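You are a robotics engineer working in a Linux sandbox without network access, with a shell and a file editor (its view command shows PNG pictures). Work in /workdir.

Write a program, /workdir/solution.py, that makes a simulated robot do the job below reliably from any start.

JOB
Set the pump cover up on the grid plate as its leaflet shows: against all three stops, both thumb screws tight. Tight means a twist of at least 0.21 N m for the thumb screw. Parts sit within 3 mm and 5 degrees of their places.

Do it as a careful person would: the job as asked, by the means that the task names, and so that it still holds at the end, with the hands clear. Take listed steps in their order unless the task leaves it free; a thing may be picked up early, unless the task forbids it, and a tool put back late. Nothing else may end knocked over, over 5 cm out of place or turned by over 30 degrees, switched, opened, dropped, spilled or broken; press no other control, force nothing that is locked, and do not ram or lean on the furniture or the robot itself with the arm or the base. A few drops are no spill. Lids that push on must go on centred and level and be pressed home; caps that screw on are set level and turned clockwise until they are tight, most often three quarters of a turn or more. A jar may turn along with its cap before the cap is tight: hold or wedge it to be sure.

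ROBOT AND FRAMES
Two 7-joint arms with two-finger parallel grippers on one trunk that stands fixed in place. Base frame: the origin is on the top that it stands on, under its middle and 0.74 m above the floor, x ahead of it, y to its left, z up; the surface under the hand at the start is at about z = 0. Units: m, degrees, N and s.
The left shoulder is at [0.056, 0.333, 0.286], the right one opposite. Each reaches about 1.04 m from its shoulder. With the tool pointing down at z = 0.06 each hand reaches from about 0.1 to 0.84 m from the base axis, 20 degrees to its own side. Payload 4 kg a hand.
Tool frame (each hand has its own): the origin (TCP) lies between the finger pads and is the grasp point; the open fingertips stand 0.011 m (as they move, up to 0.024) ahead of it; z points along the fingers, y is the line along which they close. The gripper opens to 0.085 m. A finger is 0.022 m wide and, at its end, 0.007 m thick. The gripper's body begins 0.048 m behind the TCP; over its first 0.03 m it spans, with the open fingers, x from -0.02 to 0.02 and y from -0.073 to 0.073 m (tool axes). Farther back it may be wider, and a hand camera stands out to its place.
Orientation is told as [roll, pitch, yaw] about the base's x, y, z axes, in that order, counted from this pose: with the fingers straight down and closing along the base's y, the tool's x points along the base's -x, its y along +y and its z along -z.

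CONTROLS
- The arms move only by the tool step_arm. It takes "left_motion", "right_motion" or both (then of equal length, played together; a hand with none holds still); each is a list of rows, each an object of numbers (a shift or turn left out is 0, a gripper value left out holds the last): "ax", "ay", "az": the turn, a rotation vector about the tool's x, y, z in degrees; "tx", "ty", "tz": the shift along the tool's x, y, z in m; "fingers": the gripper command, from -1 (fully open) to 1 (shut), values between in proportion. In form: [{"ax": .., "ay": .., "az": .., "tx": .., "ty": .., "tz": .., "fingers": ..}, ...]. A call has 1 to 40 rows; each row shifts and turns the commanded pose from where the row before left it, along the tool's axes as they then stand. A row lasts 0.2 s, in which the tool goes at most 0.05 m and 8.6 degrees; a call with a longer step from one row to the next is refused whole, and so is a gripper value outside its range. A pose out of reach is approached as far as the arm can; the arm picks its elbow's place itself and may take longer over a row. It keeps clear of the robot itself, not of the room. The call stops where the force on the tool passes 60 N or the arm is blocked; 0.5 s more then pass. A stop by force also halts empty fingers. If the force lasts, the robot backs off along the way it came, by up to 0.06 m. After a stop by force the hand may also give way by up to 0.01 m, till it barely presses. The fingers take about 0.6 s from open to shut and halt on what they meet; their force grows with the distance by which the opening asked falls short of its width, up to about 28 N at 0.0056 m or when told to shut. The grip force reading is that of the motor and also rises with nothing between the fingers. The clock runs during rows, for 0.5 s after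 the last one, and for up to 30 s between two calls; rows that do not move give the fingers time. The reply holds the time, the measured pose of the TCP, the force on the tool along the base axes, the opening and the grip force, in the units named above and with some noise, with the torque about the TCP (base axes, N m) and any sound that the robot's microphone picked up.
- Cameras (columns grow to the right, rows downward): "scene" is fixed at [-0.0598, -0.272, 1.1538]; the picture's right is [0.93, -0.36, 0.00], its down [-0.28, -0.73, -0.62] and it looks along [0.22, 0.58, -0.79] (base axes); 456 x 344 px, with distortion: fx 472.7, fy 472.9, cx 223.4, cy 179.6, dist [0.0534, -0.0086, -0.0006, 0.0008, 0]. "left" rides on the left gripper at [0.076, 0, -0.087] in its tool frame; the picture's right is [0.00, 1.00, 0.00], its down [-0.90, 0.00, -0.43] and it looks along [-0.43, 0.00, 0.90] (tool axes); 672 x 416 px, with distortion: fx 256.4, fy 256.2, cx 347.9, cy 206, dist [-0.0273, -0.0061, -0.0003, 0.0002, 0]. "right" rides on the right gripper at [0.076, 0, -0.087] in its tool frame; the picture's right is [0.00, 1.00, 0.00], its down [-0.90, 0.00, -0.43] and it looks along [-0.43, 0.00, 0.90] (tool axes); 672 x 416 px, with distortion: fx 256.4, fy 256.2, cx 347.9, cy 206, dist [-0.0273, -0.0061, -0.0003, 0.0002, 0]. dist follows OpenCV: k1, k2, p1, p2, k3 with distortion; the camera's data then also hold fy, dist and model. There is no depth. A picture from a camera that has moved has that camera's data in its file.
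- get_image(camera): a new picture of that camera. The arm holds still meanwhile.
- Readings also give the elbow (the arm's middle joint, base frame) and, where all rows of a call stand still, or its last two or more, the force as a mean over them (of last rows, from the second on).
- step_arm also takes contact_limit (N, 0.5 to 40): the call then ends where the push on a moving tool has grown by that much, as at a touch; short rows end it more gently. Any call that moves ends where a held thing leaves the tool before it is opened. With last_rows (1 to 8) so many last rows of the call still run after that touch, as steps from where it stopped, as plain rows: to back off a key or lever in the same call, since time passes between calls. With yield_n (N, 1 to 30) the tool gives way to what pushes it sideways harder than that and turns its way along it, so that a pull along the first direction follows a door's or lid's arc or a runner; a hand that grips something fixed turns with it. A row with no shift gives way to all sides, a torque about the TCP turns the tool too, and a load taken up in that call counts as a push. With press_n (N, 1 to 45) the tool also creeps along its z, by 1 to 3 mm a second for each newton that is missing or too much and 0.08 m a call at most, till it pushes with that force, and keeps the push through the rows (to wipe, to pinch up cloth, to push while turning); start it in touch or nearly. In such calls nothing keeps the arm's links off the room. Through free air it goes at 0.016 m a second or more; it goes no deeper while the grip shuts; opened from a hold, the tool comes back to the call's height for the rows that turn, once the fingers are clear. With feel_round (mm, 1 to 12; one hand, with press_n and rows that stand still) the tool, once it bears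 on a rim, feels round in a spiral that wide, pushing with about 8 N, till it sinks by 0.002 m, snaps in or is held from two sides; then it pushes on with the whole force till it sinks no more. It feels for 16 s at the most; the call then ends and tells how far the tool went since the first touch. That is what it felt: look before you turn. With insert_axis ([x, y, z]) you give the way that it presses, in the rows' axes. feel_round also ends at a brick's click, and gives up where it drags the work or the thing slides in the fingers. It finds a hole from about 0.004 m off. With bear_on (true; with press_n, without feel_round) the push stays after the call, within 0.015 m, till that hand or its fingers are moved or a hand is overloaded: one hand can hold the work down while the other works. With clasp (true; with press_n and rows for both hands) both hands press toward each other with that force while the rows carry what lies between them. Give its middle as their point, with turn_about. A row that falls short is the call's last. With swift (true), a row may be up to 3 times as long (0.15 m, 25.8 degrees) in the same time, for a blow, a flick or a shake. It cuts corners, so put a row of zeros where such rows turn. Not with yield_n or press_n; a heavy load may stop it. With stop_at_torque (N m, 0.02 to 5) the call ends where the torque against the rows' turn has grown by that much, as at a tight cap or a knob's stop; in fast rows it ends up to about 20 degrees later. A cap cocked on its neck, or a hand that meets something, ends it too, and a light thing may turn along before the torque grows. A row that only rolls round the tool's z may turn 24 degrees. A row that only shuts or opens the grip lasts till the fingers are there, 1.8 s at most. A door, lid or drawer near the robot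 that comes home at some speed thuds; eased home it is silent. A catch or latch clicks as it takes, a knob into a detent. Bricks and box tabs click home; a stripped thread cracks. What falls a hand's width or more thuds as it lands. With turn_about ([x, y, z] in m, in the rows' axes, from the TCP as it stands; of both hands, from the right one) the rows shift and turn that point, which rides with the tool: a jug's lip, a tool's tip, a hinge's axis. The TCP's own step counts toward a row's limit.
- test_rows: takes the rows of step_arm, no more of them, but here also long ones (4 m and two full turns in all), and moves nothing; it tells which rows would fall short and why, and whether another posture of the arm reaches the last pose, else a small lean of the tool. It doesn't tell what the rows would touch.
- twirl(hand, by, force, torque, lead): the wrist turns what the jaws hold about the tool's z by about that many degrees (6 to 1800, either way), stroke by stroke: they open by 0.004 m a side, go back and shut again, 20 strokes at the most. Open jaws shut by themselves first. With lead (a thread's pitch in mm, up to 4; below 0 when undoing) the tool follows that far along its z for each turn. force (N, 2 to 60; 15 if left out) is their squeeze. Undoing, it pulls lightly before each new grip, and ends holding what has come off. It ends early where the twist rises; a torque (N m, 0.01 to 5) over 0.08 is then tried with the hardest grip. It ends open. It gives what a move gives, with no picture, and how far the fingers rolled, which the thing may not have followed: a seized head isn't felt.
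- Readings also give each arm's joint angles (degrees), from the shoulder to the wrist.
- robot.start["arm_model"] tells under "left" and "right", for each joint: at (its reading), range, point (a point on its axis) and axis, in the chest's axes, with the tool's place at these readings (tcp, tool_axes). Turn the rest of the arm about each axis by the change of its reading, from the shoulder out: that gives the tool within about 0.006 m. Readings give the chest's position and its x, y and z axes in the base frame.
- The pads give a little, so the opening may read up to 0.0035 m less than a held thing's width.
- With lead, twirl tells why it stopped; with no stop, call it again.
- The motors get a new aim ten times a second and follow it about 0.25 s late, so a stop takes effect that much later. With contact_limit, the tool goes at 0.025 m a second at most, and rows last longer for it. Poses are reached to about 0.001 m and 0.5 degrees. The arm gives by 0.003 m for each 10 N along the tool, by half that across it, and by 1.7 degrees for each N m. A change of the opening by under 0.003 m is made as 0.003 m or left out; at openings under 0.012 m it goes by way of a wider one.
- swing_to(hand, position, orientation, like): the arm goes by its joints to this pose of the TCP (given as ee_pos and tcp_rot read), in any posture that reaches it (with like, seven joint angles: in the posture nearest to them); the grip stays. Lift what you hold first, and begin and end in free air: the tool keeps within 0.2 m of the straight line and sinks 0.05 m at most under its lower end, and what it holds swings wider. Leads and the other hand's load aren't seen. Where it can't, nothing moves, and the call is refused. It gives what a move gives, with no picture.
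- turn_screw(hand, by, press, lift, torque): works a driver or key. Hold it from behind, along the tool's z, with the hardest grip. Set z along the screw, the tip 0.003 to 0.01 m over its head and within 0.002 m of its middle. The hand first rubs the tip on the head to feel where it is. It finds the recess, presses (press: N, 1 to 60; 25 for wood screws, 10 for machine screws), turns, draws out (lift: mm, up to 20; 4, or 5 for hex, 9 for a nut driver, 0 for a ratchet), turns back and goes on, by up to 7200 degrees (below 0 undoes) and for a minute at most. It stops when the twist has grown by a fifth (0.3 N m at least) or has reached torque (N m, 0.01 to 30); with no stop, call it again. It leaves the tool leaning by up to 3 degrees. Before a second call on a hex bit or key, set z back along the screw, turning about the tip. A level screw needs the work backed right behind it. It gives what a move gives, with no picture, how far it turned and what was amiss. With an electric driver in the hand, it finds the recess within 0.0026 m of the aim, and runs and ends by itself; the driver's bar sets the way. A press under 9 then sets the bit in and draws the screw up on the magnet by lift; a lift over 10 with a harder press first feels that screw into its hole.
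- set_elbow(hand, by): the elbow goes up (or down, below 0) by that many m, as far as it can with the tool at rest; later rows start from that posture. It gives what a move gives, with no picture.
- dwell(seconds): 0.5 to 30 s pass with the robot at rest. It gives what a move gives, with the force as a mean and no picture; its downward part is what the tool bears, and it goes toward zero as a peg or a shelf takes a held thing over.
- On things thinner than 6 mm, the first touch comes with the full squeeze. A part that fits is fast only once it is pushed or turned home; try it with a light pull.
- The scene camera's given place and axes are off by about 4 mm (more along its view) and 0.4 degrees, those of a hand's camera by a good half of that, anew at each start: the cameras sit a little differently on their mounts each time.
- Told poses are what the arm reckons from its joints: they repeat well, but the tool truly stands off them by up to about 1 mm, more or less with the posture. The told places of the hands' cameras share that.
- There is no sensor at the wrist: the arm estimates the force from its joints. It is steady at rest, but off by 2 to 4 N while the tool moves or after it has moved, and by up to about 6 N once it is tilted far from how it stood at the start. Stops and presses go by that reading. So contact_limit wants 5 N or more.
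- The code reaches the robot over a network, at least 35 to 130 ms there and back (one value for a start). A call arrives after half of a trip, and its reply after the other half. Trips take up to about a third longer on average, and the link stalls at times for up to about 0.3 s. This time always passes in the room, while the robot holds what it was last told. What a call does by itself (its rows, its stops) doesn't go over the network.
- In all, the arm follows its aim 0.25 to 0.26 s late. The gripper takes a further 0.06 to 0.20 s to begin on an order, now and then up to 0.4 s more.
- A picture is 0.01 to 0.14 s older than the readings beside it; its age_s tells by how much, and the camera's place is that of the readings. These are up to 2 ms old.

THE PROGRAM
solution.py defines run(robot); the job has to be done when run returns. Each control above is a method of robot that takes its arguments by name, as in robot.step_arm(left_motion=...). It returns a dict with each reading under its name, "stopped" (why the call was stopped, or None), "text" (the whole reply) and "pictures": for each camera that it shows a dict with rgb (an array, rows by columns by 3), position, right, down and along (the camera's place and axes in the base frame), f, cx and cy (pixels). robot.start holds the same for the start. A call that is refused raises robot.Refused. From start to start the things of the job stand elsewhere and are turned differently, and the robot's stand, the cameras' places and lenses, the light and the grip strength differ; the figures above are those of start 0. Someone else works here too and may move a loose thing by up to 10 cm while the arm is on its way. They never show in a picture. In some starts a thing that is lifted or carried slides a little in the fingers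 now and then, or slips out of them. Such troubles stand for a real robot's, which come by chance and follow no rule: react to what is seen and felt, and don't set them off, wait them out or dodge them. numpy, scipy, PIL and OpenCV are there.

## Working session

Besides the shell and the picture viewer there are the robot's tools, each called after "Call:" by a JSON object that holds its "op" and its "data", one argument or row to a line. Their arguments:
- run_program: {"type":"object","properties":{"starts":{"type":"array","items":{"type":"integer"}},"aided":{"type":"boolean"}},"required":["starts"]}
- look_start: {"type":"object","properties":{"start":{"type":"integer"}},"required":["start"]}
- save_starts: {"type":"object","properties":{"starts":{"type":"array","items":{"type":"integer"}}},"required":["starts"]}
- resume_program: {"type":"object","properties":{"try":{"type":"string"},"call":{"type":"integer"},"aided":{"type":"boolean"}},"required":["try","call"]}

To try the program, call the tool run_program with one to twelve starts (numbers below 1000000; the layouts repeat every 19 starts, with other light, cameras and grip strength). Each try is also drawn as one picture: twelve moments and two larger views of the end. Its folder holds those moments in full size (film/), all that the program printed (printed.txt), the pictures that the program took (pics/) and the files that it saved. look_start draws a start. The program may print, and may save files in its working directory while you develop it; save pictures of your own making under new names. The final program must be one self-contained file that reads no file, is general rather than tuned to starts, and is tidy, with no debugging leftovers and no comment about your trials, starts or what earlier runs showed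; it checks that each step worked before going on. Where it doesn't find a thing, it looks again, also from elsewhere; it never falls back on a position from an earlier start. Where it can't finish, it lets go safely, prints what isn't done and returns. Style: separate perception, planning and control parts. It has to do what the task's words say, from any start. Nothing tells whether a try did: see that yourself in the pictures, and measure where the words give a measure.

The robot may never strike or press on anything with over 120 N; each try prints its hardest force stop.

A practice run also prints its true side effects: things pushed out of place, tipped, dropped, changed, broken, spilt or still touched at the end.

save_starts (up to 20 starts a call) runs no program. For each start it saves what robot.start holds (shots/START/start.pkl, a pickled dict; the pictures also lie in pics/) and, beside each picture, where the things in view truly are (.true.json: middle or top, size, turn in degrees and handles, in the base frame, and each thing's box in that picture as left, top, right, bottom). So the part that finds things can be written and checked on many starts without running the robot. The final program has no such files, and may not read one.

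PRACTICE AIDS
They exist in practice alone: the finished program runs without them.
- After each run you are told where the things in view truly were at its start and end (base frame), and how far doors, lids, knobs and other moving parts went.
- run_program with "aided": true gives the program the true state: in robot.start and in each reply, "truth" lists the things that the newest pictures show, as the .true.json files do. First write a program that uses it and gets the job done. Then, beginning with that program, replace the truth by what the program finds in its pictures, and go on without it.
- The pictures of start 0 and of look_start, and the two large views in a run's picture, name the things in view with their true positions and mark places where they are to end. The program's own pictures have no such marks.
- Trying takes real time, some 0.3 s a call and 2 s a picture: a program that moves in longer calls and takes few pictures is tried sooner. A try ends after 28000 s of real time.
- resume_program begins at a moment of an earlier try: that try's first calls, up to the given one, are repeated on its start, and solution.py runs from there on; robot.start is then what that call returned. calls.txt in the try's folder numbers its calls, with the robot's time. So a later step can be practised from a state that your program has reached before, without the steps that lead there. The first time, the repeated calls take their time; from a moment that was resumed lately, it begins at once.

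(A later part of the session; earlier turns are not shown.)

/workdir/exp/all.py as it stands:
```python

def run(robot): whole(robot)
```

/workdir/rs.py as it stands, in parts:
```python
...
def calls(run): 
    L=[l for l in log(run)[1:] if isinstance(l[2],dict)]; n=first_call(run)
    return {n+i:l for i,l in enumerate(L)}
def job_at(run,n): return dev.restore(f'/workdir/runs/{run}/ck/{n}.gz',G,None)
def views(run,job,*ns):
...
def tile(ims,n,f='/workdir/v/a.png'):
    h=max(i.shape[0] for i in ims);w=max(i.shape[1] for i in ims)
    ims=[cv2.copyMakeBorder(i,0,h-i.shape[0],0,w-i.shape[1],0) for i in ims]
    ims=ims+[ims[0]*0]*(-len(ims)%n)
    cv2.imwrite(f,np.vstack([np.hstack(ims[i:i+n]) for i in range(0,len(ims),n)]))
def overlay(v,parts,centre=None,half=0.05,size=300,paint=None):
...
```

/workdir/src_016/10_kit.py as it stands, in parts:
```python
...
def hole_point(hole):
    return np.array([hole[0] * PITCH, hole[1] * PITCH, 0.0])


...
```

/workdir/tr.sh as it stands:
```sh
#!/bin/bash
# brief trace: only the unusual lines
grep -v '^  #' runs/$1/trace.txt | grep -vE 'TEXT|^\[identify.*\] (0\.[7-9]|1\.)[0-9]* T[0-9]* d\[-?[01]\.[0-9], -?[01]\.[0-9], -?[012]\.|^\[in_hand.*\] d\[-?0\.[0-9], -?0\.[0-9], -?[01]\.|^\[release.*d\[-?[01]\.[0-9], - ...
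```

```bash
cd /workdir && for s in 27 28 30; do echo "=== $s"; ./tr.sh 016_start$s 200 | cut -c1-200; done
```

```text
=== 27
[take_stock 39.3s] 20 views,2 holders; rest [-36,-205,8]; rest [-247,-112,7]; rest [-134,-215,7]; stop [-148,-52,-8] T90; stop [-144,121,16]; stop [-327,74,17];  post [-33,-109,12];  post [172,-90,11]
47 > r rest (-0.247,-0.112) T0 -> (-1,1) w20 lean -0/0 gap 8.0/8.0 cost 2.2
72 > r rest (-0.134,-0.215) T0 -> (-1,-1) w20 lean -0/0 gap 8.0/8.0 cost 2.2
96 > r rest (-0.036,-0.205) T0 -> (1,0) w20 lean -0/0 gap 8.0/8.0 cost 1.5
118 > r stop (-0.144,0.121) T0 -> (-2,1) w16 lean -0/0 gap 8.0/8.0 cost 1.4
140 > l stop (-0.327,0.074) T0 -> (-1,2) w16 lean -15/-15 gap 8.0/8.0 cost 3.1
163 > r stop (-0.148,-0.052) T90 -> bench w16 lean 0/0 gap 8.0/8.0 cost 5.0
191 > r stop (-0.080,-0.210) T90 -> (1,2) w16 lean -30/60 gap 8.0/8.0 cost 5.8
219 > l heel post (0.172,-0.090) T0 -> (-3,0) w18 lean 0/0 gap 8.0/8.0 cost 2.1
244 > r heel post (-0.033,-0.109) T0 -> (3,0) w18 lean -0/0 gap 8.0/8.0 cost 1.4
[search_near 0.2s] cover [-39,175,-8]; strap [-218,163,-10]; strap [95,169,-10]; screw [133,74,-1] T80; screw [293,-18,-1] T80; tower [104,197,0] T97; tower [275,141,43] T0 missing []
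[inspect 2.6s] stop[-0.3,0.6,-0.4]0.1 stop[0.1,0.7,-0.2]0.6 stop[-0.4,-0.1,0.0]0.4 post[0.1,0.5,0.6]0.6 post[-0.2,0.2,0.6]0.5
279 > l cover (-0.039,0.175) T0 -> (0,0) w34 lean -0/0 gap 8.0/8.0 cost 2.0
333 > l strap (-0.218,0.163) T0 -> (-2,0) w20 lean 0/0 gap 8.0/4.0 cost 2.8
356 > r tower (0.104,0.197) T97 -> bench w26 lean -27/6 gap 2.7/8.0 cost 6.4
[sighted 3.6s] r tower (0.104,0.196) T97 -> bench w26 lean 29/21 gap 2.5/8.0 cost 6.6
[still_there 0.1s] tower d[-4.2,-1.8,0.1] r[0.1,-0.1,4.7] like 0.34 agree 0.47
[release 0.1s] ended d[-3.4,-1.5,-0.2] r[-0.2,-0.2,4.5]
385 > l strap (0.095,0.169) T0 -> (2,0) w20 lean 0/0 gap 8.0/8.0 cost 2.4
[search_near 0.2s] screw [133,74,-1] T80; screw [293,-18,-1] T80; tower [-59,-183,-1] T84; tower [275,141,43] T0 missing []
[inspect 6.5s] stop[-0.4,0.5,-0.4]0.8 stop[0.4,0.5,-0.2]0.9 stop[-0.5,0.5,-0.1]1.0 post[0.1,0.5,0.6]0.6 post[-0.2,0.2,0.6]0.5 cover[-1.2,0.9,0.3]0.1 strap[0.1,0.2,-0.5]0.3 strap[0.0,0.5,-0.3]0.1
418 > r thumb screw (0.133,0.074) T80 -> (-2,0) w28 lean -24/60 gap 4.5/8.0 cost 6.2
[sighted 3.6s] r thumb screw (0.133,0.073) T80 -> (-2,0) w28 lean -24/60 gap 4.5/8.0 cost 6.0
[search_near 0.2s] screw [293,-18,-1] T80; tower [-59,-183,-1] T84; tower [275,141,43] T0 missing []
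[inspect 4.4s] stop[-0.4,0.6,-0.5]0.9 stop[0.1,0.6,-0.4]1.0 stop[-0.3,0.8,-0.4]0.7 post[0.1,0.5,0.6]0.6 post[-0.2,0.2,0.6]0.5 cover[-1.2,1.0,-0.2]0.1 strap[0.4,0.9,0.3]0.2 strap[0.7,0.8,-0.1]0.1 screw
452 > l thumb screw (0.293,-0.018) T80 -> bench w12 lean 10/10 gap 5.0/8.0 cost 6.9
[sighted 2.6s] l thumb screw (0.292,-0.018) T80 -> bench w12 lean 10/10 gap 4.5/8.0 cost 6.4
[release 0.1s] ended d[-1.1,2.9,-0.5] r[0.1,0.2,1.7]
478 > l thumb screw (0.227,-0.241) T80 -> (2,0) w28 lean 20/-60 gap 8.0/8.0 cost 3.8
[search_near 0.1s] tower [-59,-183,-1] T84; tower [275,141,43] T0 missing []
[inspect 5.6s] stop[-0.3,0.3,0.1]1.4 stop[0.2,0.3,-0.1]1.3 stop[-0.5,0.4,0.1]1.0 post[0.1,0.5,0.6]0.6 post[-0.2,0.2,0.6]0.2 cover[-1.1,0.8,0.2]0.5 strap[0.2,0.2,-0.0]1.5 strap[0.2,0.5,0.5]0.8 screw[-0
[identify 0.6s] 0.79 T0 d[-0.2,-0.5,-5.5] r[-0.1,0.5,-14.3]
[identify 0.8s] 0.90 T0 d[-0.1,-0.3,-4.6] r[0.2,0.0,86.7]
[search_near 0.1s] tower [-59,-183,-1] T84; tower [275,141,43] T0 missing []
[inspect 4.9s] stop[-0.4,0.5,-0.1]1.4 stop[0.1,0.3,-0.1]1.1 stop[-0.2,0.6,-0.4]0.7 post[0.3,0.4,-0.0]0.2 post[-0.1,0.3,0.3]0.1 cover[-1.2,0.6,-0.2]0.5 strap[0.7,0.6,0.2]0.5 strap[0.7,0.2,0.1]0.2 screw
561 > r tower (0.275,0.141) T0 -> (-3,2) w26 lean -0/0 gap 8.0/8.0 cost 1.4
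[still_there 0.1s] tower d[0.3,0.2,0.1] r[0.2,-0.3,-0.1] like 0.66 agree 0.54
582 > r tower (-0.059,-0.183) T84 -> bench w26 lean 6/6 gap 8.0/8.0 cost 2.1
[identify 0.8s] 0.86 T84 d[-4.5,-0.6,-1.3] r[10.0,-144.5,-15.5]
[still_there 0.1s] tower NONE
PRINT Setback: a tower did not stay where it was put.
[search_near 3.0s]  missing ['tower']
[inspect 8.0s] stop[-0.5,0.5,-0.1]1.9 stop[0.1,0.6,-0.3]0.7 stop[-0.5,0.5,-0.3]0.9 post[0.1,0.4,-0.2]0.0 post[-0.2,0.4,0.2]0.0 cover[-1.3,0.9,-0.4]0.2 strap[0.4,1.0,-0.3]0.6 strap[0.4,0.4,0.3]0.6 scre
[search_near 1.4s] tower [-95,-174,-2] T84 missing []
625 > l tower (-0.095,-0.174) T84 -> (3,2) w30 lean 54/-30 gap 8.0/8.0 cost 5.1
[identify 0.0s] NONE
[search_near 0.1s]  missing []
[inspect 6.4s] stop[-0.2,0.8,0.0]1.5 stop[0.4,0.2,-0.1]1.3 stop[-0.5,0.1,0.0]1.3 post[0.1,0.4,-0.2]0.0 post[-0.2,0.4,0.2]0.0 cover[-1.2,0.7,-0.0]0.5 strap[-0.2,0.3,-0.6]0.6 strap[-0.1,0.5,0.4]0.5 scre
PRINT The pump cover is set up.
=== 28
[take_stock 42.6s] 19 views,2 holders; rest [-311,-31,-6] T90; rest [-267,183,7]; rest [-7,-122,7]; stop [-264,26,23]; stop [-133,68,17]; stop [-148,-78,17];  post [-133,94,-7] T90;  post [93,150,12];
45 > l rest (-0.267,0.183) T0 -> (-1,1) w20 lean 0/0 gap 8.0/8.0 cost 2.5
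71 > l rest (-0.007,-0.122) T0 -> (-1,-1) w20 lean -30/-30 gap 8.0/8.0 cost 3.3
93 > l rest (-0.311,-0.031) T90 -> bench w20 lean 0/0 gap 7.5/8.0 cost 7.2
[identify 0.8s] 1.02 T90 d[0.6,2.2,-0.0] r[0.8,-6.6,0.3]
129 > l rest (-0.281,-0.161) T90 -> (1,0) w20 lean -30/60 gap 8.0/8.0 cost 5.4
[in_hand 0.1s] d[-1.6,0.1,-0.4] r[-0.0,0.1,-0.1] like 0.95 agree 0.85
155 > l stop (-0.264,0.026) T0 -> (-2,1) w16 lean 0/0 gap 8.0/8.0 cost 2.1
179 > l stop (-0.133,0.068) T0 -> (-1,2) w16 lean -0/0 gap 8.0/6.5 cost 1.9
[identify 0.4s] 0.91 T0 d[-2.2,-0.9,-1.4] r[0.0,-0.0,8.1]
[in_hand 0.0s] d[-1.3,0.0,-0.5] r[0.0,0.3,-0.0] like 0.97 agree 0.98
200 > l stop (-0.148,-0.078) T0 -> (1,2) w16 lean 0/0 gap 8.0/8.0 cost 2.6
224 > l heel post (0.093,0.150) T0 -> (-3,0) w18 lean 0/0 gap 8.0/8.0 cost 2.1
246 > l heel post (-0.133,0.094) T90 -> bench w18 lean 0/0 gap 8.0/8.0 cost 4.5
[identify 0.5s] 1.08 T90 d[-2.1,-1.6,0.0] r[0.0,-0.0,0.1]
[in_hand 0.0s] d[-1.3,0.2,-0.5] r[-0.0,-0.1,-0.1] like 1.08 agree 0.82
[still_there 0.0s] heel post NONE
PRINT Setback: a heel post did not stay where it was put.
[search_near 0.8s] cover [-13,162,-8]; strap [-184,171,-10]; strap [262,141,-10]; screw [149,-32,-1] T80; screw [301,20,-1] T80; tower [72,-117,44]; tower [208,-88,45];  post [-124,138,-7] T90 missing
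[inspect 4.0s] stop[0.0,0.0,-0.6]0.3 stop[-0.3,-0.0,-0.2]0.6 stop[-0.2,-0.1,-0.4]0.4 post[-0.4,0.1,0.8]0.0
280 > l heel post (-0.124,0.138) T90 -> bench w18 lean -0/0 gap 8.0/8.0 cost 3.9
305 > l heel post (-0.240,-0.229) T90 -> (3,0) w18 lean 60/-30 gap 8.0/8.0 cost 5.0
[search_near 0.2s] cover [-13,162,-8]; strap [-184,171,-10]; strap [262,141,-10]; screw [149,-32,-1] T80; screw [301,20,-1] T80; tower [72,-117,44]; tower [208,-88,45] T0 missing []
[inspect 3.2s] stop[0.2,-0.2,0.1]0.5 stop[-0.3,-0.3,0.4]0.3 stop[-0.2,-0.3,0.3]0.2 post[-0.4,-0.3,0.7]0.1 post[-0.4,0.4,0.4]0.4
342 > l cover (-0.013,0.162) T0 -> (0,0) w34 lean 15/15 gap 8.0/8.0 cost 3.0
370 > l strap (0.262,0.141) T0 -> (-2,0) w20 lean 0/0 gap 8.0/4.0 cost 3.4
391 > l strap (-0.184,0.171) T0 -> (2,0) w20 lean -30/-30 gap 8.0/8.0 cost 5.6
[in_hand 0.3s] d[2.5,-0.0,1.6] r[-0.1,7.0,-0.2] like 0.63 agree 0.63
412 > r strap (0.066,0.002) T0 -> (2,0) w20 lean -15/-15 gap 8.0/7.3 cost 3.7
[identify 0.6s] 0.88 T0 d[-1.2,2.8,-0.6] r[0.1,0.1,-0.3]
[search_near 0.1s] screw [149,-32,-1] T80; screw [301,20,-1] T80; tower [72,-117,44]; tower [208,-88,45] T0 missing []
[inspect 2.2s] stop[-0.5,0.2,-0.4]0.4 stop[-0.1,0.4,0.5]0.6 stop[-0.4,0.6,0.5]0.8 post[-0.4,-0.3,0.7]0.1 post[-0.4,0.4,0.4]0.4 cover[-0.8,0.8,0.2]0.3 strap[-0.2,-0.2,0.3]0.0 strap[0.8,0.2,-0.1]1.4
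444 > l thumb screw (0.301,0.020) T80 -> bench w28 lean -18/-10 gap 2.3/8.0 cost 8.0
[sighted 3.2s] l thumb screw (0.301,0.019) T80 -> bench w28 lean -18/-10 gap 2.3/8.0 cost 7.2
[release 0.1s] ended d[-1.1,-3.0,-0.1] r[0.0,0.0,-2.8]
473 > l thumb screw (-0.237,-0.161) T80 -> (-2,0) w28 lean 50/-30 gap 8.0/8.0 cost 3.6
[still_there 0.1s] cover d[0.1,-0.2,-0.0] r[-0.3,-0.4,0.1] like 0.60 agree 0.68
[identify 0.4s] 0.62 T0 d[0.1,-0.0,-0.1] r[-0.0,-0.3,0.1]
[identify 0.0s] NONE
[search_near 0.1s] screw [149,-32,-1] T80; tower [72,-117,44]; tower [208,-88,45] T0 missing []
[inspect 6.1s] stop[-0.1,0.2,0.3]0.0 stop[-0.2,0.5,0.5]1.0 stop[-0.3,0.6,0.7]0.0 post[-0.4,-0.1,-0.2]0.2 post[0.1,0.2,0.5]0.6 cover[-0.7,0.9,0.2]0.3 strap[0.1,0.8,0.3]2.7 strap[0.2,-0.1,0.0]0.6 screw[
509 > r thumb screw (0.149,-0.032) T80 -> bench w12 lean 18/61 gap 4.7/8.0 cost 8.6
[sighted 2.6s] r thumb screw (0.149,-0.032) T80 -> bench w12 lean 18/46 gap 4.7/8.0 cost 8.2
[release 0.1s] ended d[2.0,-7.0,-0.7] r[0.0,0.1,-2.4]
536 > l thumb screw (-0.163,-0.158) T80 -> (2,0) w28 lean 20/-60 gap 8.0/8.0 cost 3.8
[still_there 0.0s] thumb screw NONE
PRINT Setback: a thumb screw did not stay where it was put.
[still_there 0.1s] strap d[-0.5,1.3,0.3] r[-0.8,0.0,1.0] like 0.49 agree 0.52
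[identify 1.0s] 0.50 T0 d[-0.5,1.0,0.4] r[-0.0,0.0,0.9]
[still_there 0.1s] cover d[-0.1,0.2,0.0] r[0.3,0.4,-0.0] like 0.56 agree 0.71
[identify 0.4s] 0.63 T0 d[0.0,0.2,-0.0] r[0.3,0.1,0.0]
[search_near 0.6s] tower [72,-117,44]; tower [208,-88,45] T0 missing []
[inspect 6.2s] stop[-0.7,-0.2,0.9]0.2 stop[-0.3,0.2,0.3]0.7 stop[-0.3,0.3,0.1]0.6 post[-0.3,0.1,-0.1]0.4 post[0.0,0.3,0.3]0.7 cover[-0.8,0.9,0.1]0.3 strap[-0.1,0.9,0.4]2.9 strap[-1.1,-0.5,0.4]0.8 scre
[still_there 0.0s] strap d[0.2,0.7,-0.1] r[-0.6,0.0,0.2] like 0.47 agree 0.68
[identify 0.0s] NONE
[identify 0.4s] 0.67 T0 d[0.0,-0.0,0.1] r[-0.0,-0.3,-0.1]
[identify 0.0s] NONE
[search_near 0.1s] tower [72,-117,44]; tower [208,-88,45] T0 missing []
[inspect 3.6s] stop[-0.3,-0.0,0.6]0.3 stop[-0.2,0.4,0.2]0.3 stop[0.1,0.5,0.0]0.6 post[-0.3,0.1,-0.3]0.5 post[-0.1,0.1,0.2]0.6 cover[-0.8,0.8,0.3]0.0 strap[-0.1,0.7,0.7]2.2 strap[-1.9,-0.3,0.3]1.5 scre
[identify 0.8s] 0.87 T0 d[0.2,0.2,-5.6] r[-0.1,-0.5,140.7]
[search_near 0.2s] tower [72,-117,44]; tower [208,-88,45] T0 missing []
[inspect 4.1s] stop[-0.4,0.2,0.3]0.2 stop[-0.2,0.5,0.3]0.8 stop[-0.3,0.2,0.2]0.5 post[-0.3,0.1,-0.3]0.5 post[-0.2,0.3,-0.1]0.9 cover[-0.9,0.5,-0.1]0.2 strap[-0.3,0.7,0.5]1.1 strap[-0.3,-0.8,0.3]0.8 sc
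635 > l tower (0.208,-0.088) T0 -> (-3,2) w26 lean -15/-15 gap 8.0/8.0 cost 2.9
[still_there 0.1s] tower d[0.6,0.3,-0.1] r[0.2,-0.2,-0.1] like 0.73 agree 0.54
658 > l tower (0.072,-0.117) T0 -> (3,2) w26 lean -45/-45 gap 8.0/8.0 cost 3.8
[identify 0.0s] NONE
[search_near 0.2s]  missing []
[inspect 7.5s] stop[-0.6,0.0,-0.1]0.5 stop[-0.2,0.4,0.5]0.3 stop[-0.4,0.3,0.6]0.5 post[-0.3,0.1,-0.3]0.5 post[-0.2,0.3,-0.1]0.9 cover[-0.9,0.4,-0.1]0.2 strap[-0.2,-0.2,-0.5]1.7 strap[-0.5,-1.5,-0.6]0.
PRINT The pump cover is set up.
=== 30
[take_stock 40.3s] 22 views,2 holders; rest [-58,-135,6]; rest [-312,27,6]; rest [-304,-192,6]; stop [-301,-12,-8] T90; stop [-102,-188,15]; stop [-150,-37,16];  post [208,132,11];  post [159,114,11];
53 > r rest (-0.058,-0.135) T0 -> (-1,1) w20 lean -0/0 gap 8.0/8.0 cost 1.7
76 > l rest (-0.312,0.027) T0 -> (-1,-1) w20 lean -30/-30 gap 8.0/8.0 cost 3.2
102 > l rest (-0.304,-0.192) T0 -> bench w20 lean 60/-30 gap 6.5/8.0 cost 11.0
[identify 0.0s] NONE
[search_near 0.0s] stop [-301,-12,-8] T90; stop [-102,-188,15]; stop [-150,-37,16];  post [208,132,11];  post [159,114,11]; cover [-7,155,-8]; strap [-211,157,-10]; strap [-118,181,-10]; screw [157,-2
[take_stock 28.9s] 15 views,2 holders missing ['tower']
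[sighted 39.0s] NONE
147 > l rest (-0.304,-0.192) T0 -> bench w20 lean 60/-30 gap 6.0/8.0 cost 12.0
[identify 0.0s] NONE
[search_near 0.0s] stop [-301,-12,-8] T90; stop [-102,-188,16]; stop [-150,-36,15];  post [208,133,12];  post [159,114,12]; cover [-7,156,-8]; strap [-118,181,-10]; strap [-212,157,-10]; screw [157,-1
[take_stock 30.9s] 14 views,2 holders missing []
[sighted 40.8s] NONE
195 > l rest (-0.304,-0.192) T0 -> bench w20 lean 60/-30 gap 6.5/8.0 cost 13.5
[identify 0.0s] NONE
[search_near 0.0s] stop [-301,-12,-8] T90; stop [-151,-36,16]; stop [-103,-188,17];  post [159,114,11];  post [208,133,12]; cover [-7,156,-8]; strap [-118,181,-10]; strap [-211,157,-10]; screw [157,-2
[take_stock 30.2s] 14 views,2 holders missing []
[sighted 39.9s] NONE
240 > l rest (-0.304,-0.192) T0 -> (-3,-2) w20 lean 60/60 gap 6.5/7.8 cost 11.8
[identify 0.0s] NONE
[search_near 0.0s] stop [-150,-36,16]; stop [-300,-12,-8] T90; stop [-102,-188,15];  post [208,132,13];  post [159,113,13]; cover [-6,155,-8]; strap [-211,157,-10]; strap [-118,180,-10]; screw [157,-2
[take_stock 32.4s] 14 views,2 holders missing ['rest']
[sighted 42.1s] NONE
286 > NONE
[take_stock 30.8s] 13 views,2 holders missing []
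320 > l rest (-0.303,-0.191) T0 -> bench w20 lean -45/45 gap 6.5/8.0 cost 14.1
[identify 0.3s] 0.50 T0 d[-4.4,1.7,-3.8] r[-0.0,0.0,-3.8]
[sighted 1.6s] l rest (-0.305,-0.196) T0 -> bench w20 lean -45/45 gap 5.5/8.0 cost 11.9
PRINT Setback: the hand met something on its way to a rest.
[search_near 0.3s] stop [-300,-12,-8] T90; stop [-150,-36,15]; stop [-102,-188,15];  post [160,114,12];  post [209,133,12]; cover [-7,156,-8]; strap [-211,156,-10]; strap [-118,181,-10]; screw [157,-2
339 > l rest (-0.304,-0.194) T0 -> bench w20 lean -45/45 gap 6.0/8.0 cost 16.2
[sighted 2.5s] l rest (-0.303,-0.193) T0 -> bench w20 lean -45/45 gap 6.5/8.0 cost 13.2
[in_hand 0.2s] d[1.0,-0.1,1.0] r[0.0,-0.0,-0.0] like 0.76 agree 0.62
[still_there 0.0s] rest d[1.4,1.0,-0.3] r[-0.0,-0.0,-0.7] like 0.36 agree 0.66
365 > r rest (-0.001,-0.159) T90 -> (1,0) w20 lean -30/60 gap 8.0/8.0 cost 5.7
394 > r stop (-0.150,-0.036) T0 -> (-2,1) w16 lean 0/0 gap 8.0/8.0 cost 1.3
419 > r stop (-0.102,-0.188) T0 -> (-1,2) w16 lean -15/-15 gap 8.0/7.5 cost 2.5
442 > r stop (-0.300,-0.012) T90 -> bench w16 lean -15/-15 gap 8.0/8.0 cost 6.7
469 > r stop (-0.021,-0.170) T90 -> (1,2) w16 lean -30/60 gap 8.0/8.0 cost 5.6
PRINT Setback: the fingers do not hold the stop.
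[search_near 0.6s]  post [160,114,12];  post [209,133,12]; cover [-7,156,-8]; strap [-211,156,-10]; strap [-118,181,-10]; screw [157,-20,-2] T80; screw [248,11,48]; tower [208,-109,43]; tower [127,-48
[inspect 2.7s] stop[0.2,-0.0,-0.1]0.6 stop[-0.4,-0.1,0.1]0.3
498 > r stop (-0.033,0.045) T0 -> (1,2) w16 lean -0/0 gap 8.0/8.0 cost 1.4
[review 0.0s] GONE [('stop',[0.308,0.153,0.056])]
[search_near 0.2s]  post [160,114,12];  post [209,133,12]; cover [-7,156,-8]; strap [-211,156,-10]; strap [-118,181,-10]; screw [157,-20,-2] T80; screw [248,11,48]; tower [208,-109,43]; tower [127,-48
[take_stock 24.2s] 13 views,2 holders missing []
[sighted 32.2s] NONE
535 > r stop (0.033,-0.241) T90 -> bench w16 lean 0/0 gap 8.0/8.0 cost 5.3
[release 0.1s] ended d[-0.1,-4.3,-0.2] r[-0.1,0.1,-0.5]
563 > r stop (-0.016,-0.170) T90 -> (1,2) w16 lean 45/-45 gap 8.0/8.0 cost 5.1
589 > r heel post (0.159,0.113) T0 -> (-3,0) w18 lean 0/0 gap 8.0/8.0 cost 1.8
612 > r heel post (0.208,0.132) T0 -> (3,0) w18 lean 0/0 gap 8.0/8.0 cost 1.5
[search_near 0.2s] cover [-7,156,-8]; strap [-118,181,-10]; strap [-211,157,-10]; screw [157,-20,-2] T80; screw [248,10,49]; tower [127,-48,43]; tower [208,-109,44] T0 missing []
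[inspect 4.0s] stop[0.1,-0.3,0.1]0.1 stop[-0.3,-0.1,0.4]0.1 stop[-0.5,-0.0,0.3]0.0 post[-0.5,-0.1,0.7]0.0 post[-0.3,0.2,0.4]0.6
647 > r cover (-0.007,0.156) T0 -> (0,0) w34 lean -0/0 gap 8.0/8.0 cost 1.5
674 > r strap (-0.118,0.181) T0 -> (-2,0) w20 lean 0/0 gap 8.0/4.0 cost 2.5
696 > l strap (-0.211,0.157) T0 -> (2,0) w20 lean -0/0 gap 8.0/8.0 cost 2.7
[search_near 0.2s] screw [157,-20,-2] T80; screw [248,10,49]; tower [127,-48,43]; tower [208,-109,44] T0 missing []
[inspect 7.4s] stop[-0.5,0.0,-0.0]0.8 stop[-0.3,0.2,-0.2]0.0 stop[-0.5,0.4,-0.0]0.1 post[-0.5,-0.1,0.7]0.0 post[-0.3,-0.1,0.3]0.4 cover[-1.1,0.6,0.1]0.5 strap[-0.0,0.3,0.2]0.1 strap[0.1,-0.2,0.2]0.4
728 > r thumb screw (0.248,0.010) T0 -> (-2,0) w28 lean -0/0 gap 8.0/8.0 cost 1.8
[identify 0.0s] NONE
[search_near 0.2s] screw [157,-20,-2] T80; tower [127,-48,43]; tower [208,-109,44] T0 missing []
[inspect 5.3s] stop[-0.8,0.1,-0.4]0.7 stop[-0.5,0.2,0.0]0.6 stop[-0.5,0.5,-0.1]0.5 post[-0.5,-0.1,0.7]0.0 post[-0.3,-0.1,0.3]0.4 cover[-1.2,0.6,-0.0]0.4 strap[-0.5,0.2,0.2]1.0 strap[-0.0,0.1,-0.3]0.9 
760 > l thumb screw (0.157,-0.020) T80 -> bench w12 lean -31/10 gap 2.0/8.0 cost 11.0
[sighted 3.7s] l thumb screw (0.157,-0.021) T80 -> bench w12 lean -31/10 gap 2.0/8.0 cost 8.0
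[still_there 0.0s] thumb screw NONE
PRINT Setback: a thumb screw did not stay where it was put.
[search_near 0.9s] tower [127,-48,43]; tower [208,-109,44]; screw [264,-208,-2] T80 missing []
792 > l thumb screw (0.264,-0.208) T80 -> (2,0) w28 lean 20/-60 gap 8.0/8.0 cost 4.8
[search_near 0.2s] tower [127,-48,43]; tower [208,-109,44] T0 missing []
[inspect 4.6s] stop[-0.7,0.0,-0.0]0.4 stop[-0.3,-0.0,-0.1]0.0 stop[-0.5,0.2,-0.3]0.5 post[-0.5,-0.1,0.7]0.0 post[-0.3,-0.1,0.3]0.4 cover[-1.2,0.6,0.2]0.3 strap[-0.5,0.4,0.3]1.4 strap[-0.1,-0.7,0.5]2.2
[identify 1.1s] 0.84 T0 d[-0.1,-0.1,-5.2] r[0.1,0.2,-5.5]
[identify 1.1s] 0.88 T0 d[-0.2,0.1,-5.0] r[-0.0,-0.2,-127.1]
[identify 0.0s] NONE
[search_near 0.2s] tower [127,-48,43]; tower [208,-109,44] T0 missing []
[inspect 7.0s] stop[-0.6,0.1,-0.6]0.8 stop[-0.4,0.3,0.4]0.3 stop[-0.4,0.5,0.2]0.7 post[-0.4,-0.2,-0.1]0.2 post[-0.3,-0.1,0.3]0.4 cover[-1.2,0.5,-0.1]0.2 strap[-0.2,-0.0,0.3]1.6 strap[-0.1,-1.1,-0.2]2.
873 > l tower (0.208,-0.109) T0 -> (-3,2) w26 lean -0/0 gap 8.0/8.0 cost 2.1
[identify 0.1s] NONE
[search_near 2.5s] tower [127,-48,43]; tower [208,-110,44] T0 missing []
[sighted 5.0s] NONE
887 > l tower (0.208,-0.110) T0 -> (-3,2) w26 lean -0/0 gap 8.0/8.0 cost 1.9
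[identify 0.8s] 0.53 T0 d[-0.2,-0.1,-1.0] r[-0.0,-0.0,-0.3]
[in_hand 0.0s] d[-1.0,-0.1,-0.4] r[0.1,-0.3,-0.0] like 0.86 agree 0.63
[still_there 0.1s] tower d[2.2,-0.2,-0.3] r[0.4,-0.3,-0.6] like 0.52 agree 0.54
910 > l tower (0.127,-0.048) T0 -> (3,2) w26 lean -0/0 gap 8.0/8.0 cost 1.4
[identify 0.6s] 0.43 T0 d[-0.9,0.3,1.1] r[0.0,-0.0,59.4]
[search_near 4.0s] tower [127,-49,44] T0 missing []
[sighted 6.2s] NONE
922 > l tower (0.127,-0.049) T0 -> (3,2) w26 lean -0/0 gap 8.0/8.0 cost 1.4
[identify 0.8s] 0.57 T0 d[-0.3,-0.2,-0.5] r[-0.0,0.0,-0.1]
[still_there 0.1s] tower d[-1.0,-0.4,0.0] r[0.5,0.1,-0.1] like 0.40 agree 0.59
[still_there 0.1s] tower d[0.5,0.0,0.4] r[0.7,0.4,0.4] like 0.16 agree 0.69
[identify 0.8s] 0.47 T0 d[0.6,0.1,0.3] r[0.6,0.7,0.7]
[still_there 0.2s] tower d[0.1,-0.6,-0.1] r[-0.1,0.4,0.6] like 0.38 agree 0.83
[identify 1.4s] 0.65 T0 d[0.1,-0.6,-0.2] r[0.6,0.7,-119.3]
[identify 0.0s] NONE
[search_near 0.2s]  missing []
[inspect 7.5s] stop[-0.1,0.3,-0.5]0.7 stop[-0.3,0.1,0.3]0.7 stop[-0.7,0.3,0.1]0.4 post[-0.4,-0.2,-0.1]0.2 post[-0.3,-0.1,0.3]0.4 cover[-1.2,0.7,0.0]0.4 strap[-0.5,0.5,0.1]1.2 strap[-0.1,-0.2,-0.0]2.8 
PRINT The pump cover is set up.
```

```bash
cd /workdir && awk '/^== CK 200/,/^== CK 300/' runs/016_start32/trace.txt | cut -c1-230 | grep -vE ' swing |img ' | head -90
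```

```text
== CK 200 heel post at hole (-3, 0)
[towards 2.1s] r heel post (0.159,0.144) T0 -> (-3, 0) w18 lean 0/0 gap 8.0/8.0 cost 1.4
  #201 step_ r t390 1 [-5.6, 0.2, -20.1]   -> [278.6, 46.6, 143.3] [0.0, -15.3, 105.2] F[-0.0, -0.0, 1.0] o32.4
  #205 step_ r t395 1 [0.0, 0.0, 0.0] [0.2]  -> [343.3, 11.7, 147.5] [-3.5, 17.8, 93.7] F[-3.0, -1.0, 0.0] o32.4
  #207 step_ r t397 1 [-0.0, -0.0, 20.5]   -> [357.0, -59.9, 123.8] [0.0, 0.1, 90.0] F[1.0, -2.0, 1.0] o32.4
[identify 0.5s] 0.96 T0 d[-0.1, -0.3, 0.1] r[-0.0, -0.0, 16.9]
[sighted 1.9s] r heel post (0.160,0.144) T0 -> (-3, 0) w18 lean 0/0 gap 8.0/8.0 cost 1.4
  #209 step_ r t400 1 [0.0, 0.0, 0.0] [0.2]  -> [356.6, -59.7, 123.8] [-0.1, 0.1, 90.0] F[0.0, -1.0, 1.0] o32.4
  #210 step_ r t400 1 [0.3, 0.1, -0.1]   -> [356.6, -59.7, 123.8] [-0.1, 0.1, 90.0] F[0.0, -1.0, 1.0] o32.4
  #211 step_ r t406 28 [0.0, 0.0, 80.0]  {'contact_limit': 7.0} -> [356.2, -60.0, 43.2] [-0.1, 0.1, 90.0] F[-1.0, -1.0, 2.0] o32.4
  #212 step_ r t408 1 [0.0, 0.0, 0.0] [1.0]  -> [356.2, -60.1, 43.0] [-0.1, 0.1, 90.0] F[-1.0, -0.0, 2.0] o18.0
[in_hand 0.1s] d[0.5, 0.2, 0.2] r[0.0, -0.0, -0.0] like 0.90 agree 0.96
  #214 step_ r t410 9 [0.0, 0.0, -30.0]  {'contact_limit': 16.0} -> [356.3, -60.1, 73.5] [-0.1, 0.1, 90.0] F[-0.0, -0.0, 0.0] o18.0
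  #215 step_ r t411 3 [0.0, 0.1, -86.9]   -> [356.2, -60.5, 160.4] [-0.1, 0.1, 90.1] F[-2.0, -0.0, 0.0] o18.0
  #217 step_ r t415 3 [-0.2, -0.0, 82.4]   -> [212.3, 190.3, 78.6] [-0.1, 0.1, 135.3] F[-1.0, 1.0, 0.0] o18.0
[in_hand 0.1s] d[-0.0, 0.1, 0.3] r[0.0, -0.0, -0.0] like 0.89 agree 0.92
  #219 step_ r t416 1 [-0.0, 0.1, 10.7]   -> [212.4, 190.6, 67.1] [-0.1, 0.2, 135.3] F[0.0, -0.0, 0.0] o18.0
  #220 step_ r t419 16 [-0.1, -0.0, 23.0]  {'contact_limit': 7.0} -> [212.0, 190.1, 50.9] [-0.1, 0.2, 135.3] F[-0.0, 1.0, 3.0] o18.0 STOP stopped in row 15 (right hand): the force on the tool changed by as much as was asked; the c
  #221 step_ r t437 5 [0.0, 0.0, 0.0]  {'press_n': 10.0, 'insert_axis': [-0.0, 0.0, 1.0], 'feel_round': 4} -> [211.7, 190.3, 50.9] [-0.3, -0.1, 135.1] F[-2.0, 1.0, 8.0] o18.0
     TEXT  | .555] right joints allow a turn about the tool's z of: [110.0, -110.0] the right tool went since the first touch: [-0.0004, 0.0002, 0.0] chest position: [-0.0, 0.0, 0.2858] chest axes: [[1.0, 0.0, 0.0001], [0.0, 1.0, 
  #222 step_ r t438 5 [0.0, 0.0, 6.4]  {'contact_limit': 7.0} -> [212.2, 189.1, 51.0] [-0.3, -0.1, 135.1] F[0.0, 1.0, 1.0] o18.0 STOP stopped in row 4 (right hand): the force on the tool changed by as much as was asked; the comman
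  #223 step_ r t455 5 [0.0, 0.0, 0.0]  {'press_n': 10.0, 'insert_axis': [0.0, 0.01, 1.0], 'feel_round': 4} -> [215.0, 188.9, 47.5] [1.1, 0.8, 135.1] F[-0.0, -10.0, 8.0] o17.6
     TEXT  | , 0.5491] right joints allow a turn about the tool's z of: [120.0, -110.0] the right tool went since the first touch: [0.002, -0.0001, -0.0036] chest position: [-0.0, 0.0, 0.2858] chest axes: [[1.0, 0.0, 0.0001], [0.0
  #224 step_ r t457 2 [-0.0, -0.1, 3.0]  {'contact_limit': 7.0} -> [217.6, 193.4, 47.5] [0.0, 0.7, 135.0] F[1.0, 1.0, 0.0] o17.6 STOP stopped in row 2 (right hand): the force on the tool changed by as much as was asked; the comman
  #225 step_ r t458 1 [0.0, 0.0, 0.0] [0.2]  -> [214.6, 194.4, 47.1] [0.1, 0.2, 135.0] F[-0.0, -1.0, -1.0] o34.4
  #226 step_ r t459 6 [-0.0, 0.0, -80.0]   -> [215.4, 194.4, 126.8] [0.0, 0.2, 135.0] F[-0.0, 1.0, 1.0] o34.4
[still_there 0.0s] heel post NONE
PRINT Setback: a heel post did not stay where it was put.
  #228 step_ r t461 1 [0.0, 0.0, 0.0] [-1.0]  -> [215.4, 194.5, 127.0] [0.0, 0.2, 135.0] F[-1.0, 1.0, 1.0] o85.2
[search_near 1.6s]  post [311, -47, 12] T0; cover [8, 157, -8] T0; strap [-245, 178, -11] T0; strap [237, 169, -11] T0; screw [160, 36, -1] T101; screw [276, 17, 48] T0; tower [15, -108, 44] T0; tower [189, -144, 43] T0;  post [-1
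[inspect 4.0s] rest[-0.0,-0.1,-0.4]1.1 rest[-0.1,-0.2,-0.4]0.9 rest[-0.0,-0.2,-0.5]0.7 stop[-0.6,0.5,-0.2]0.6 stop[-0.1,0.2,-0.2]0.5 stop[0.1,0.5,-0.2]0.4
== CK 236 heel post at hole (-3, 0)
[towards 2.3s] l heel post (0.311,-0.047) T0 -> (-3, 0) w18 lean -15/-15 gap 8.0/8.0 cost 3.2
  #242 step_ l t492 1 [0.0, 0.0, 0.0] [0.2]  -> [130.3, -163.0, 149.6] [5.1, 11.6, 137.7] F[1.0, -0.0, 1.0] o34.4
  #244 step_ l t496 1 [3.3, 0.0, 12.3]   -> [187.4, -204.9, 129.7] [-0.2, -14.8, -165.0] F[1.0, -1.0, 2.0] o34.4
[identify 0.4s] 0.98 T0 d[-0.6, -0.5, -0.3] r[0.0, -0.0, 1.4]
[sighted 2.6s] l heel post (0.311,-0.047) T0 -> (-3, 0) w18 lean -15/-15 gap 8.0/8.0 cost 3.1
  #246 step_ l t498 1 [0.0, 0.0, 0.0] [0.2]  -> [187.5, -205.1, 130.2] [-0.2, -14.8, -165.0] F[1.0, -1.0, 2.0] o34.4
  #247 step_ l t499 1 [-3.4, 0.1, -12.5]   -> [187.2, -204.8, 143.6] [-0.1, -14.8, -165.0] F[2.0, -0.0, 2.0] o34.4
  #249 step_ l t501 1 [3.4, 0.0, 12.6]   -> [187.5, -211.6, 129.7] [-0.1, -14.7, -179.8] F[1.0, 1.0, 3.0] o34.4
  #250 step_ l t507 27 [0.0, -0.0, 80.0]  {'contact_limit': 7.0} -> [167.1, -211.2, 52.6] [-0.1, -14.7, -179.8] F[2.0, 0.0, 1.0] o34.4
  #251 step_ l t508 1 [0.0, 0.0, 0.0] [1.0]  -> [167.2, -211.4, 54.0] [0.0, -14.7, -179.8] F[2.0, -0.0, 2.0] o18.0
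[in_hand 0.0s] d[-0.4, -0.1, -0.2] r[-0.0, 0.1, 0.0] like 0.86 agree 0.96
  #253 step_ l t511 9 [-7.8, 0.0, -29.0]  {'contact_limit': 16.0} -> [166.9, -211.0, 82.9] [-0.1, -14.7, -179.8] F[2.0, 2.0, -0.0] o18.0
  #254 step_ l t512 3 [-23.0, -0.3, -86.0]   -> [166.5, -210.9, 173.3] [0.0, -14.7, -179.8] F[4.0, 0.0, 2.0] o18.0
  #256 step_ l t518 3 [20.8, 0.0, 78.9]   -> [214.5, 187.9, 90.2] [0.0, -14.8, 135.3] F[-1.0, -0.0, 2.0] o18.0
[in_hand 0.1s] d[-0.0, 0.1, -0.1] r[-0.0, 0.0, 0.0] like 0.99 agree 0.94
  #258 step_ l t518 1 [2.8, 0.3, 11.3]   -> [214.3, 188.5, 78.4] [0.0, -14.8, 135.3] F[2.0, -1.0, 2.0] o18.0
  #259 step_ l t522 16 [5.9, 0.0, 22.2]  {'contact_limit': 7.0} -> [215.3, 187.9, 61.3] [0.0, -14.8, 135.3] F[2.0, -1.0, 3.0] o18.0 STOP stopped in row 14 (left hand): the force on the tool changed by as much as was asked; the com
  #260 step_ l t539 5 [0.0, 0.0, 0.0]  {'press_n': 10.0, 'insert_axis': [0.26, 0.0, 0.97], 'feel_round': 4} -> [214.9, 183.2, 59.5] [0.3, -14.7, 135.3] F[0.0, -2.0, 8.0] o18.0
     TEXT  | 9, 0.6633] left joints allow a turn about the tool's z of: [270.0, -270.0] the left tool went since the first touch: [-0.0006, -0.0049, -0.002] chest position: [-0.0, 0.0, 0.2858] chest axes: [[1.0, 0.0, 0.0001], [0.0
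  #261 step_ l t540 3 [1.0, -0.0, 3.7]  {'contact_limit': 7.0} -> [216.0, 183.5, 57.7] [0.4, -14.4, 135.2] F[2.0, -2.0, 2.0] o18.0 STOP stopped in row 3 (left hand): the force on the tool changed by as much as was asked; the comma
  #262 step_ l t541 1 [0.0, 0.0, 0.0] [0.2]  -> [215.5, 184.8, 57.6] [-0.2, -14.9, 135.4] F[0.0, -0.0, -0.0] o34.4
  #263 step_ l t543 6 [-0.0, -0.0, -80.0]   -> [229.2, 170.8, 134.6] [-0.2, -14.8, 135.4] F[0.0, 0.0, 3.0] o34.4
[release 0.1s] ended d[1.3, -5.0, 0.4] r[-0.7, -0.5, 0.0]
== CK 264 heel post at hole (-3, 0)
[towards 0.8s] r heel post (-0.085,0.001) T1 -> (-3, 0) w18 lean -1/0 gap 8.0/8.0 cost 1.6
  #265 step_ l t545 1 [-3.5, 0.3, -7.4]   -> [228.1, 172.0, 142.8] [-0.7, -14.8, 135.6] F[-1.0, 1.0, 2.0] o34.4
  #269 step_ r t554 1 [0.0, 0.0, 0.0] [0.2]  -> [246.9, 140.5, 155.3] [-11.1, 7.3, -81.6] F[2.0, 1.0, -0.0] o33.6
  #271 step_ r t556 1 [0.3, 0.1, 18.1]   -> [213.7, 186.3, 125.9] [0.0, -1.0, -45.1] F[-0.0, -1.0, 2.0] o33.6
[identify 0.5s] 0.98 T0 d[0.2, -0.9, 2.3] r[0.8, 0.5, -4.1]
[sighted 2.0s] r heel post (-0.084,0.001) T0 -> (-3, 0) w18 lean -0/0 gap 8.0/8.0 cost 1.5
  #273 step_ r t559 1 [0.0, 0.0, 0.0] [0.2]  -> [213.7, 186.2, 126.1] [0.0, -1.0, -45.1] F[-0.0, -1.0, 2.0] o33.6
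  #274 step_ r t560 1 [-2.3, -0.8, -2.3]   -> [214.9, 184.0, 128.2] [0.1, 0.1, -45.1] F[-2.0, 0.0, 1.0] o33.6
  #275 step_ r t566 28 [0.0, 0.0, 80.0]  {'contact_limit': 7.0} -> [215.3, 184.4, 48.2] [0.0, 0.0, -45.1] F[1.0, -0.0, -1.0] o33.6
  #276 step_ r t567 1 [0.0, 0.0, 0.0] [1.0]  -> [215.4, 184.4, 48.3] [0.0, 0.0, -45.1] F[1.0, -0.0, -0.0] o17.6
[in_hand 0.0s] d[-0.2, 0.1, 0.1] r[-0.0, -0.1, 0.0] like 0.94 agree 0.94
  #278 step_ r t570 9 [0.0, 0.0, -30.0]  {'contact_limit': 16.0} -> [215.1, 184.2, 78.6] [0.0, 0.0, -45.1] F[1.0, 1.0, -1.0] o17.6
  #279 step_ r t570 1 [5.7, 2.1, -0.6]   -> [212.3, 189.5, 78.2] [0.0, 0.0, -45.0] F[-1.0, -0.0, -1.0] o17.6
[in_hand 0.1s] d[-0.0, 0.1, 0.2] r[-0.0, -0.0, -0.0] like 0.95 agree 0.98
  #281 step_ r t572 1 [-0.2, 0.2, 11.9]   -> [213.1, 189.3, 67.0] [0.0, 0.0, -45.1] F[-1.0, 1.0, 1.0] o17.6
  #282 step_ r t575 16 [-0.1, 0.0, 23.0]  {'contact_limit': 7.0} -> [212.7, 189.9, 51.0] [0.0, 0.0, -45.1] F[1.0, -1.0, 1.0] o17.6 STOP stopped in row 16 (right hand): the force on the tool changed by as much as was asked; the com
  #283 step_ r t592 5 [0.0, 0.0, 0.0]  {'press_n': 10.0, 'insert_axis': [0.0, 0.0, 1.0], 'feel_round': 4} -> [220.0, 183.5, 47.9] [1.2, 0.3, -45.0] F[1.0, 3.0, 11.0] o17.6
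     TEXT  | ] right joints allow a turn about the tool's z of: [240.0, -160.0] the right tool went since the first touch: [0.0072, -0.0068, -0.0031] chest position: [-0.0, 0.0, 0.2858] chest axes: [[1.0, 0.0, 0.0001], [0.0, 1.0, 
  #284 step_ r t594 3 [-0.0, -0.1, 4.0]  {'contact_limit': 7.0} -> [219.7, 183.6, 48.1] [1.2, 0.3, -44.5] F[1.0, 0.0, 2.0] o17.6 STOP stopped in row 3 (right hand): the force on the tool changed by as much as was asked; the comman
  #285 step_ r t611 5 [0.0, 0.0, 0.0]  {'press_n': 10.0, 'insert_axis': [-0.01, -0.02, 1.0], 'feel_round': 4} -> [227.0, 185.3, 45.6] [1.6, 0.5, -44.4] F[4.0, 3.0, 10.0] o17.6
     TEXT  | 8] right joints allow a turn about the tool's z of: [260.0, -150.0] the right tool went since the first touch: [0.0074, 0.0017, -0.0025] chest position: [-0.0, 0.0, 0.2858] chest axes: [[1.0, 0.0, 0.0001], [0.0, 1.0, 
  #286 step_ r t612 2 [-0.0, -0.0, 1.7]  {'contact_limit': 7.0} -> [226.5, 185.6, 45.5] [1.4, 0.4, -44.4] F[2.0, 2.0, 12.0] o17.6
  #287 step_ r t614 1 [0.0, 0.0, 0.0] [0.2]  -> [226.4, 185.5, 45.5] [1.3, 0.5, -44.4] F[1.0, 0.0, 1.0] o34.4
  #288 step_ r t616 6 [0.0, 0.0, -80.0]   -> [223.5, 180.6, 117.9] [0.9, 0.0, -44.4] F[-0.0, -1.0, -1.0] o34.4
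  #289 step_ r t616 1 [0.1, 3.7, -5.9]   -> [226.4, 184.1, 123.5] [1.7, 0.8, -44.4] F[-1.0, -0.0, -0.0] o34.4
[still_there 0.0s] heel post NONE
PRINT Setback: a heel post did not stay where it was put.
  #291 step_ r t618 1 [0.0, 0.0, 0.0] [-1.0]  -> [226.0, 184.0, 124.0] [1.7, 0.8, -44.4] F[-1.0, 0.0, -0.0] o85.2
  #292 step_ r t619 1 [0.6, 0.8, -7.8]   -> [225.8, 185.0, 131.8] [1.7, 0.9, -44.4] F[-1.0, 0.0, 1.0] o85.2
[search_near 1.8s] cover [8, 157, -8] T0; strap [-245, 178, -11] T0; strap [237, 169, -11] T0; screw [160, 36, -1] T101; screw [276, 17, 48] T0; tower [15, -108, 44] T0; tower [189, -144, 43] T0;  post [-128, -2, -8] T90 missing [
[inspect 4.7s] rest[-0.3,-0.0,-1.2]1.4 rest[-0.1,-0.2,-0.9]1.3 rest[-0.0,-0.3,-0.9]0.8 stop[-0.2,0.4,0.0]0.5 stop[0.2,0.2,-0.4]0.2 stop[0.2,0.5,-0.0]0.4
[search_near 0.7s] cover [8, 157, -8] T0; strap [-245, 178, -11] T0; strap [237, 169, -11] T0; screw [160, 36, -1] T101; screw [276, 17, 48] T0; tower [15, -108, 44] T0; tower [189, -144, 43] T0;  post [-128, -2, -8] T90 missing [
[take_stock 25.5s] 14 views, 2 holders;  post [-131, -3, -8] T90; cover [7, 157, -8] T0; strap [237, 169, -11] T0; strap [-245, 178, -11] T0; screw [160, 36, -1] T98; screw [276, 17, 48] T0; tower [15, -108, 44] T0; tower [189, -1
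== CK 344 heel post at hole (-3, 0)
```

```bash
cd /workdir && cat > t.py <<'EOF'
from rs import *
run='016_start32'
job=job_at(run,200)
V=views(run,job,218,227,229,231,233,235,257,280,290)
C=calls(run)
print([n for n,c in C.items() if c[0]=='get_image' and 195<n<300])
p=job.bench.plate(hole_point((-3,0)))
print(job.bench.plate.p, p)
ims=[overlay(v,[],p,0.035,400) for v in V]
tile(ims,3)
for t in V[0].truth or []: print(t)
EOF
python t.py
```

```text
[200, 204, 208, 213, 218, 227, 230, 232, 234, 236, 241, 245, 252, 257, 264, 268, 272, 277, 280, 290, 294, 296, 298]
[0.2132 0.0999 0.0164] [0.2134 0.1899 0.0164]
{'name': 'blue rest', 'centre': [0.213, 0.07, 0.02], 'size': [0.02, 0.02, 0.033], 'yaw': -56.0, 'tilt': 0, 'foot_top_z': [0.003, 0.036]}
{'name': 'blue rest', 'centre': [0.243, 0.13, 0.02], 'size': [0.02, 0.02, 0.033], 'yaw': 86.0, 'tilt': 0, 'foot_top_z': [0.003, 0.036]}
{'name': 'blue rest', 'centre': [0.183, 0.13, 0.02], 'size': [0.02, 0.02, 0.033], 'yaw': 147.0, 'tilt': 0, 'foot_top_z': [0.003, 0.036]}
{'name': 'red stop', 'centre': [0.273, 0.13, 0.029], 'size': [0.016, 0.016, 0.051], 'yaw': -77.0, 'tilt': 0, 'foot_top_z': [0.003, 0.054]}
{'name': 'red stop', 'centre': [0.273, 0.07, 0.029], 'size': [0.016, 0.016, 0.051], 'yaw': -93.0, 'tilt': 0, 'foot_top_z': [0.003, 0.054]}
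{'name': 'red stop', 'centre': [0.243, 0.16, 0.029], 'size': [0.016, 0.016, 0.051], 'yaw': 171.0, 'tilt': 0, 'foot_top_z': [0.003, 0.054]}
{'name': 'cast pump cover', 'centre': [0.371, 0.091, 0.017], 'size': [0.103, 0.094, 0.034], 'yaw': -170.0, 'tilt': 0, 'foot_top_z': [0.0, 0.034]}
{'name': 'green heel post', 'centre': [0.165, -0.211, 0.026], 'size': [0.018, 0.018, 0.052], 'yaw': -87.0, 'tilt': 0, 'foot_top_z': [0.0, 0.052]}
{'name': 'target tower', 'centre': [0.069, -0.089, 0.041], 'size': [0.03, 0.026, 0.081], 'yaw': -125.0, 'tilt': 0, 'foot_top_z': [0.0, 0.081]}
{'name': 'clamp strap', 'centre': [0.392, 0.345, 0.006], 'size': [0.072, 0.02, 0.012], 'yaw': -11.0, 'tilt': 0, 'foot_top_z': [0.0, 0.012]}
{'name': 'green heel post', 'centre': [0.212, 0.19, 0.061], 'size': [0.018, 0.018, 0.052], 'yaw': -159.0, 'tilt': 0, 'foot_top_z': [0.035, 0.087]}
{'name': 'target tower', 'centre': [0.105, 0.085, 0.041], 'size': [0.03, 0.026, 0.081], 'yaw': -125.0, 'tilt': 0, 'foot_top_z': [0.0, 0.081]}
{'name': 'clamp strap', 'centre': [0.382, -0.137, 0.006], 'size': [0.072, 0.02, 0.012], 'yaw': -50.0, 'tilt': 0, 'foot_top_z': [0.0, 0.012]}
{'name': 'thumb screw', 'centre': [0.226, -0.047, 0.018], 'size': [0.028, 0.028, 0.069], 'yaw': -86.0, 'tilt': 98, 'foot_top_z': [-0.003, 0.039]}
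{'name': 'thumb screw', 'centre': [0.23, -0.176, 0.039], 'size': [0.028, 0.028, 0.069], 'yaw': -89.0, 'tilt': 0, 'foot_top_z': [0.004, 0.073]}
{'name': 'rest and stop holder', 'centre': [0.223, 0.29, 0.01], 'size': [0.096, 0.17, 0.02], 'yaw': -90.0, 'tilt': 0, 'foot_top_z': [0.0, 0.02]}
```

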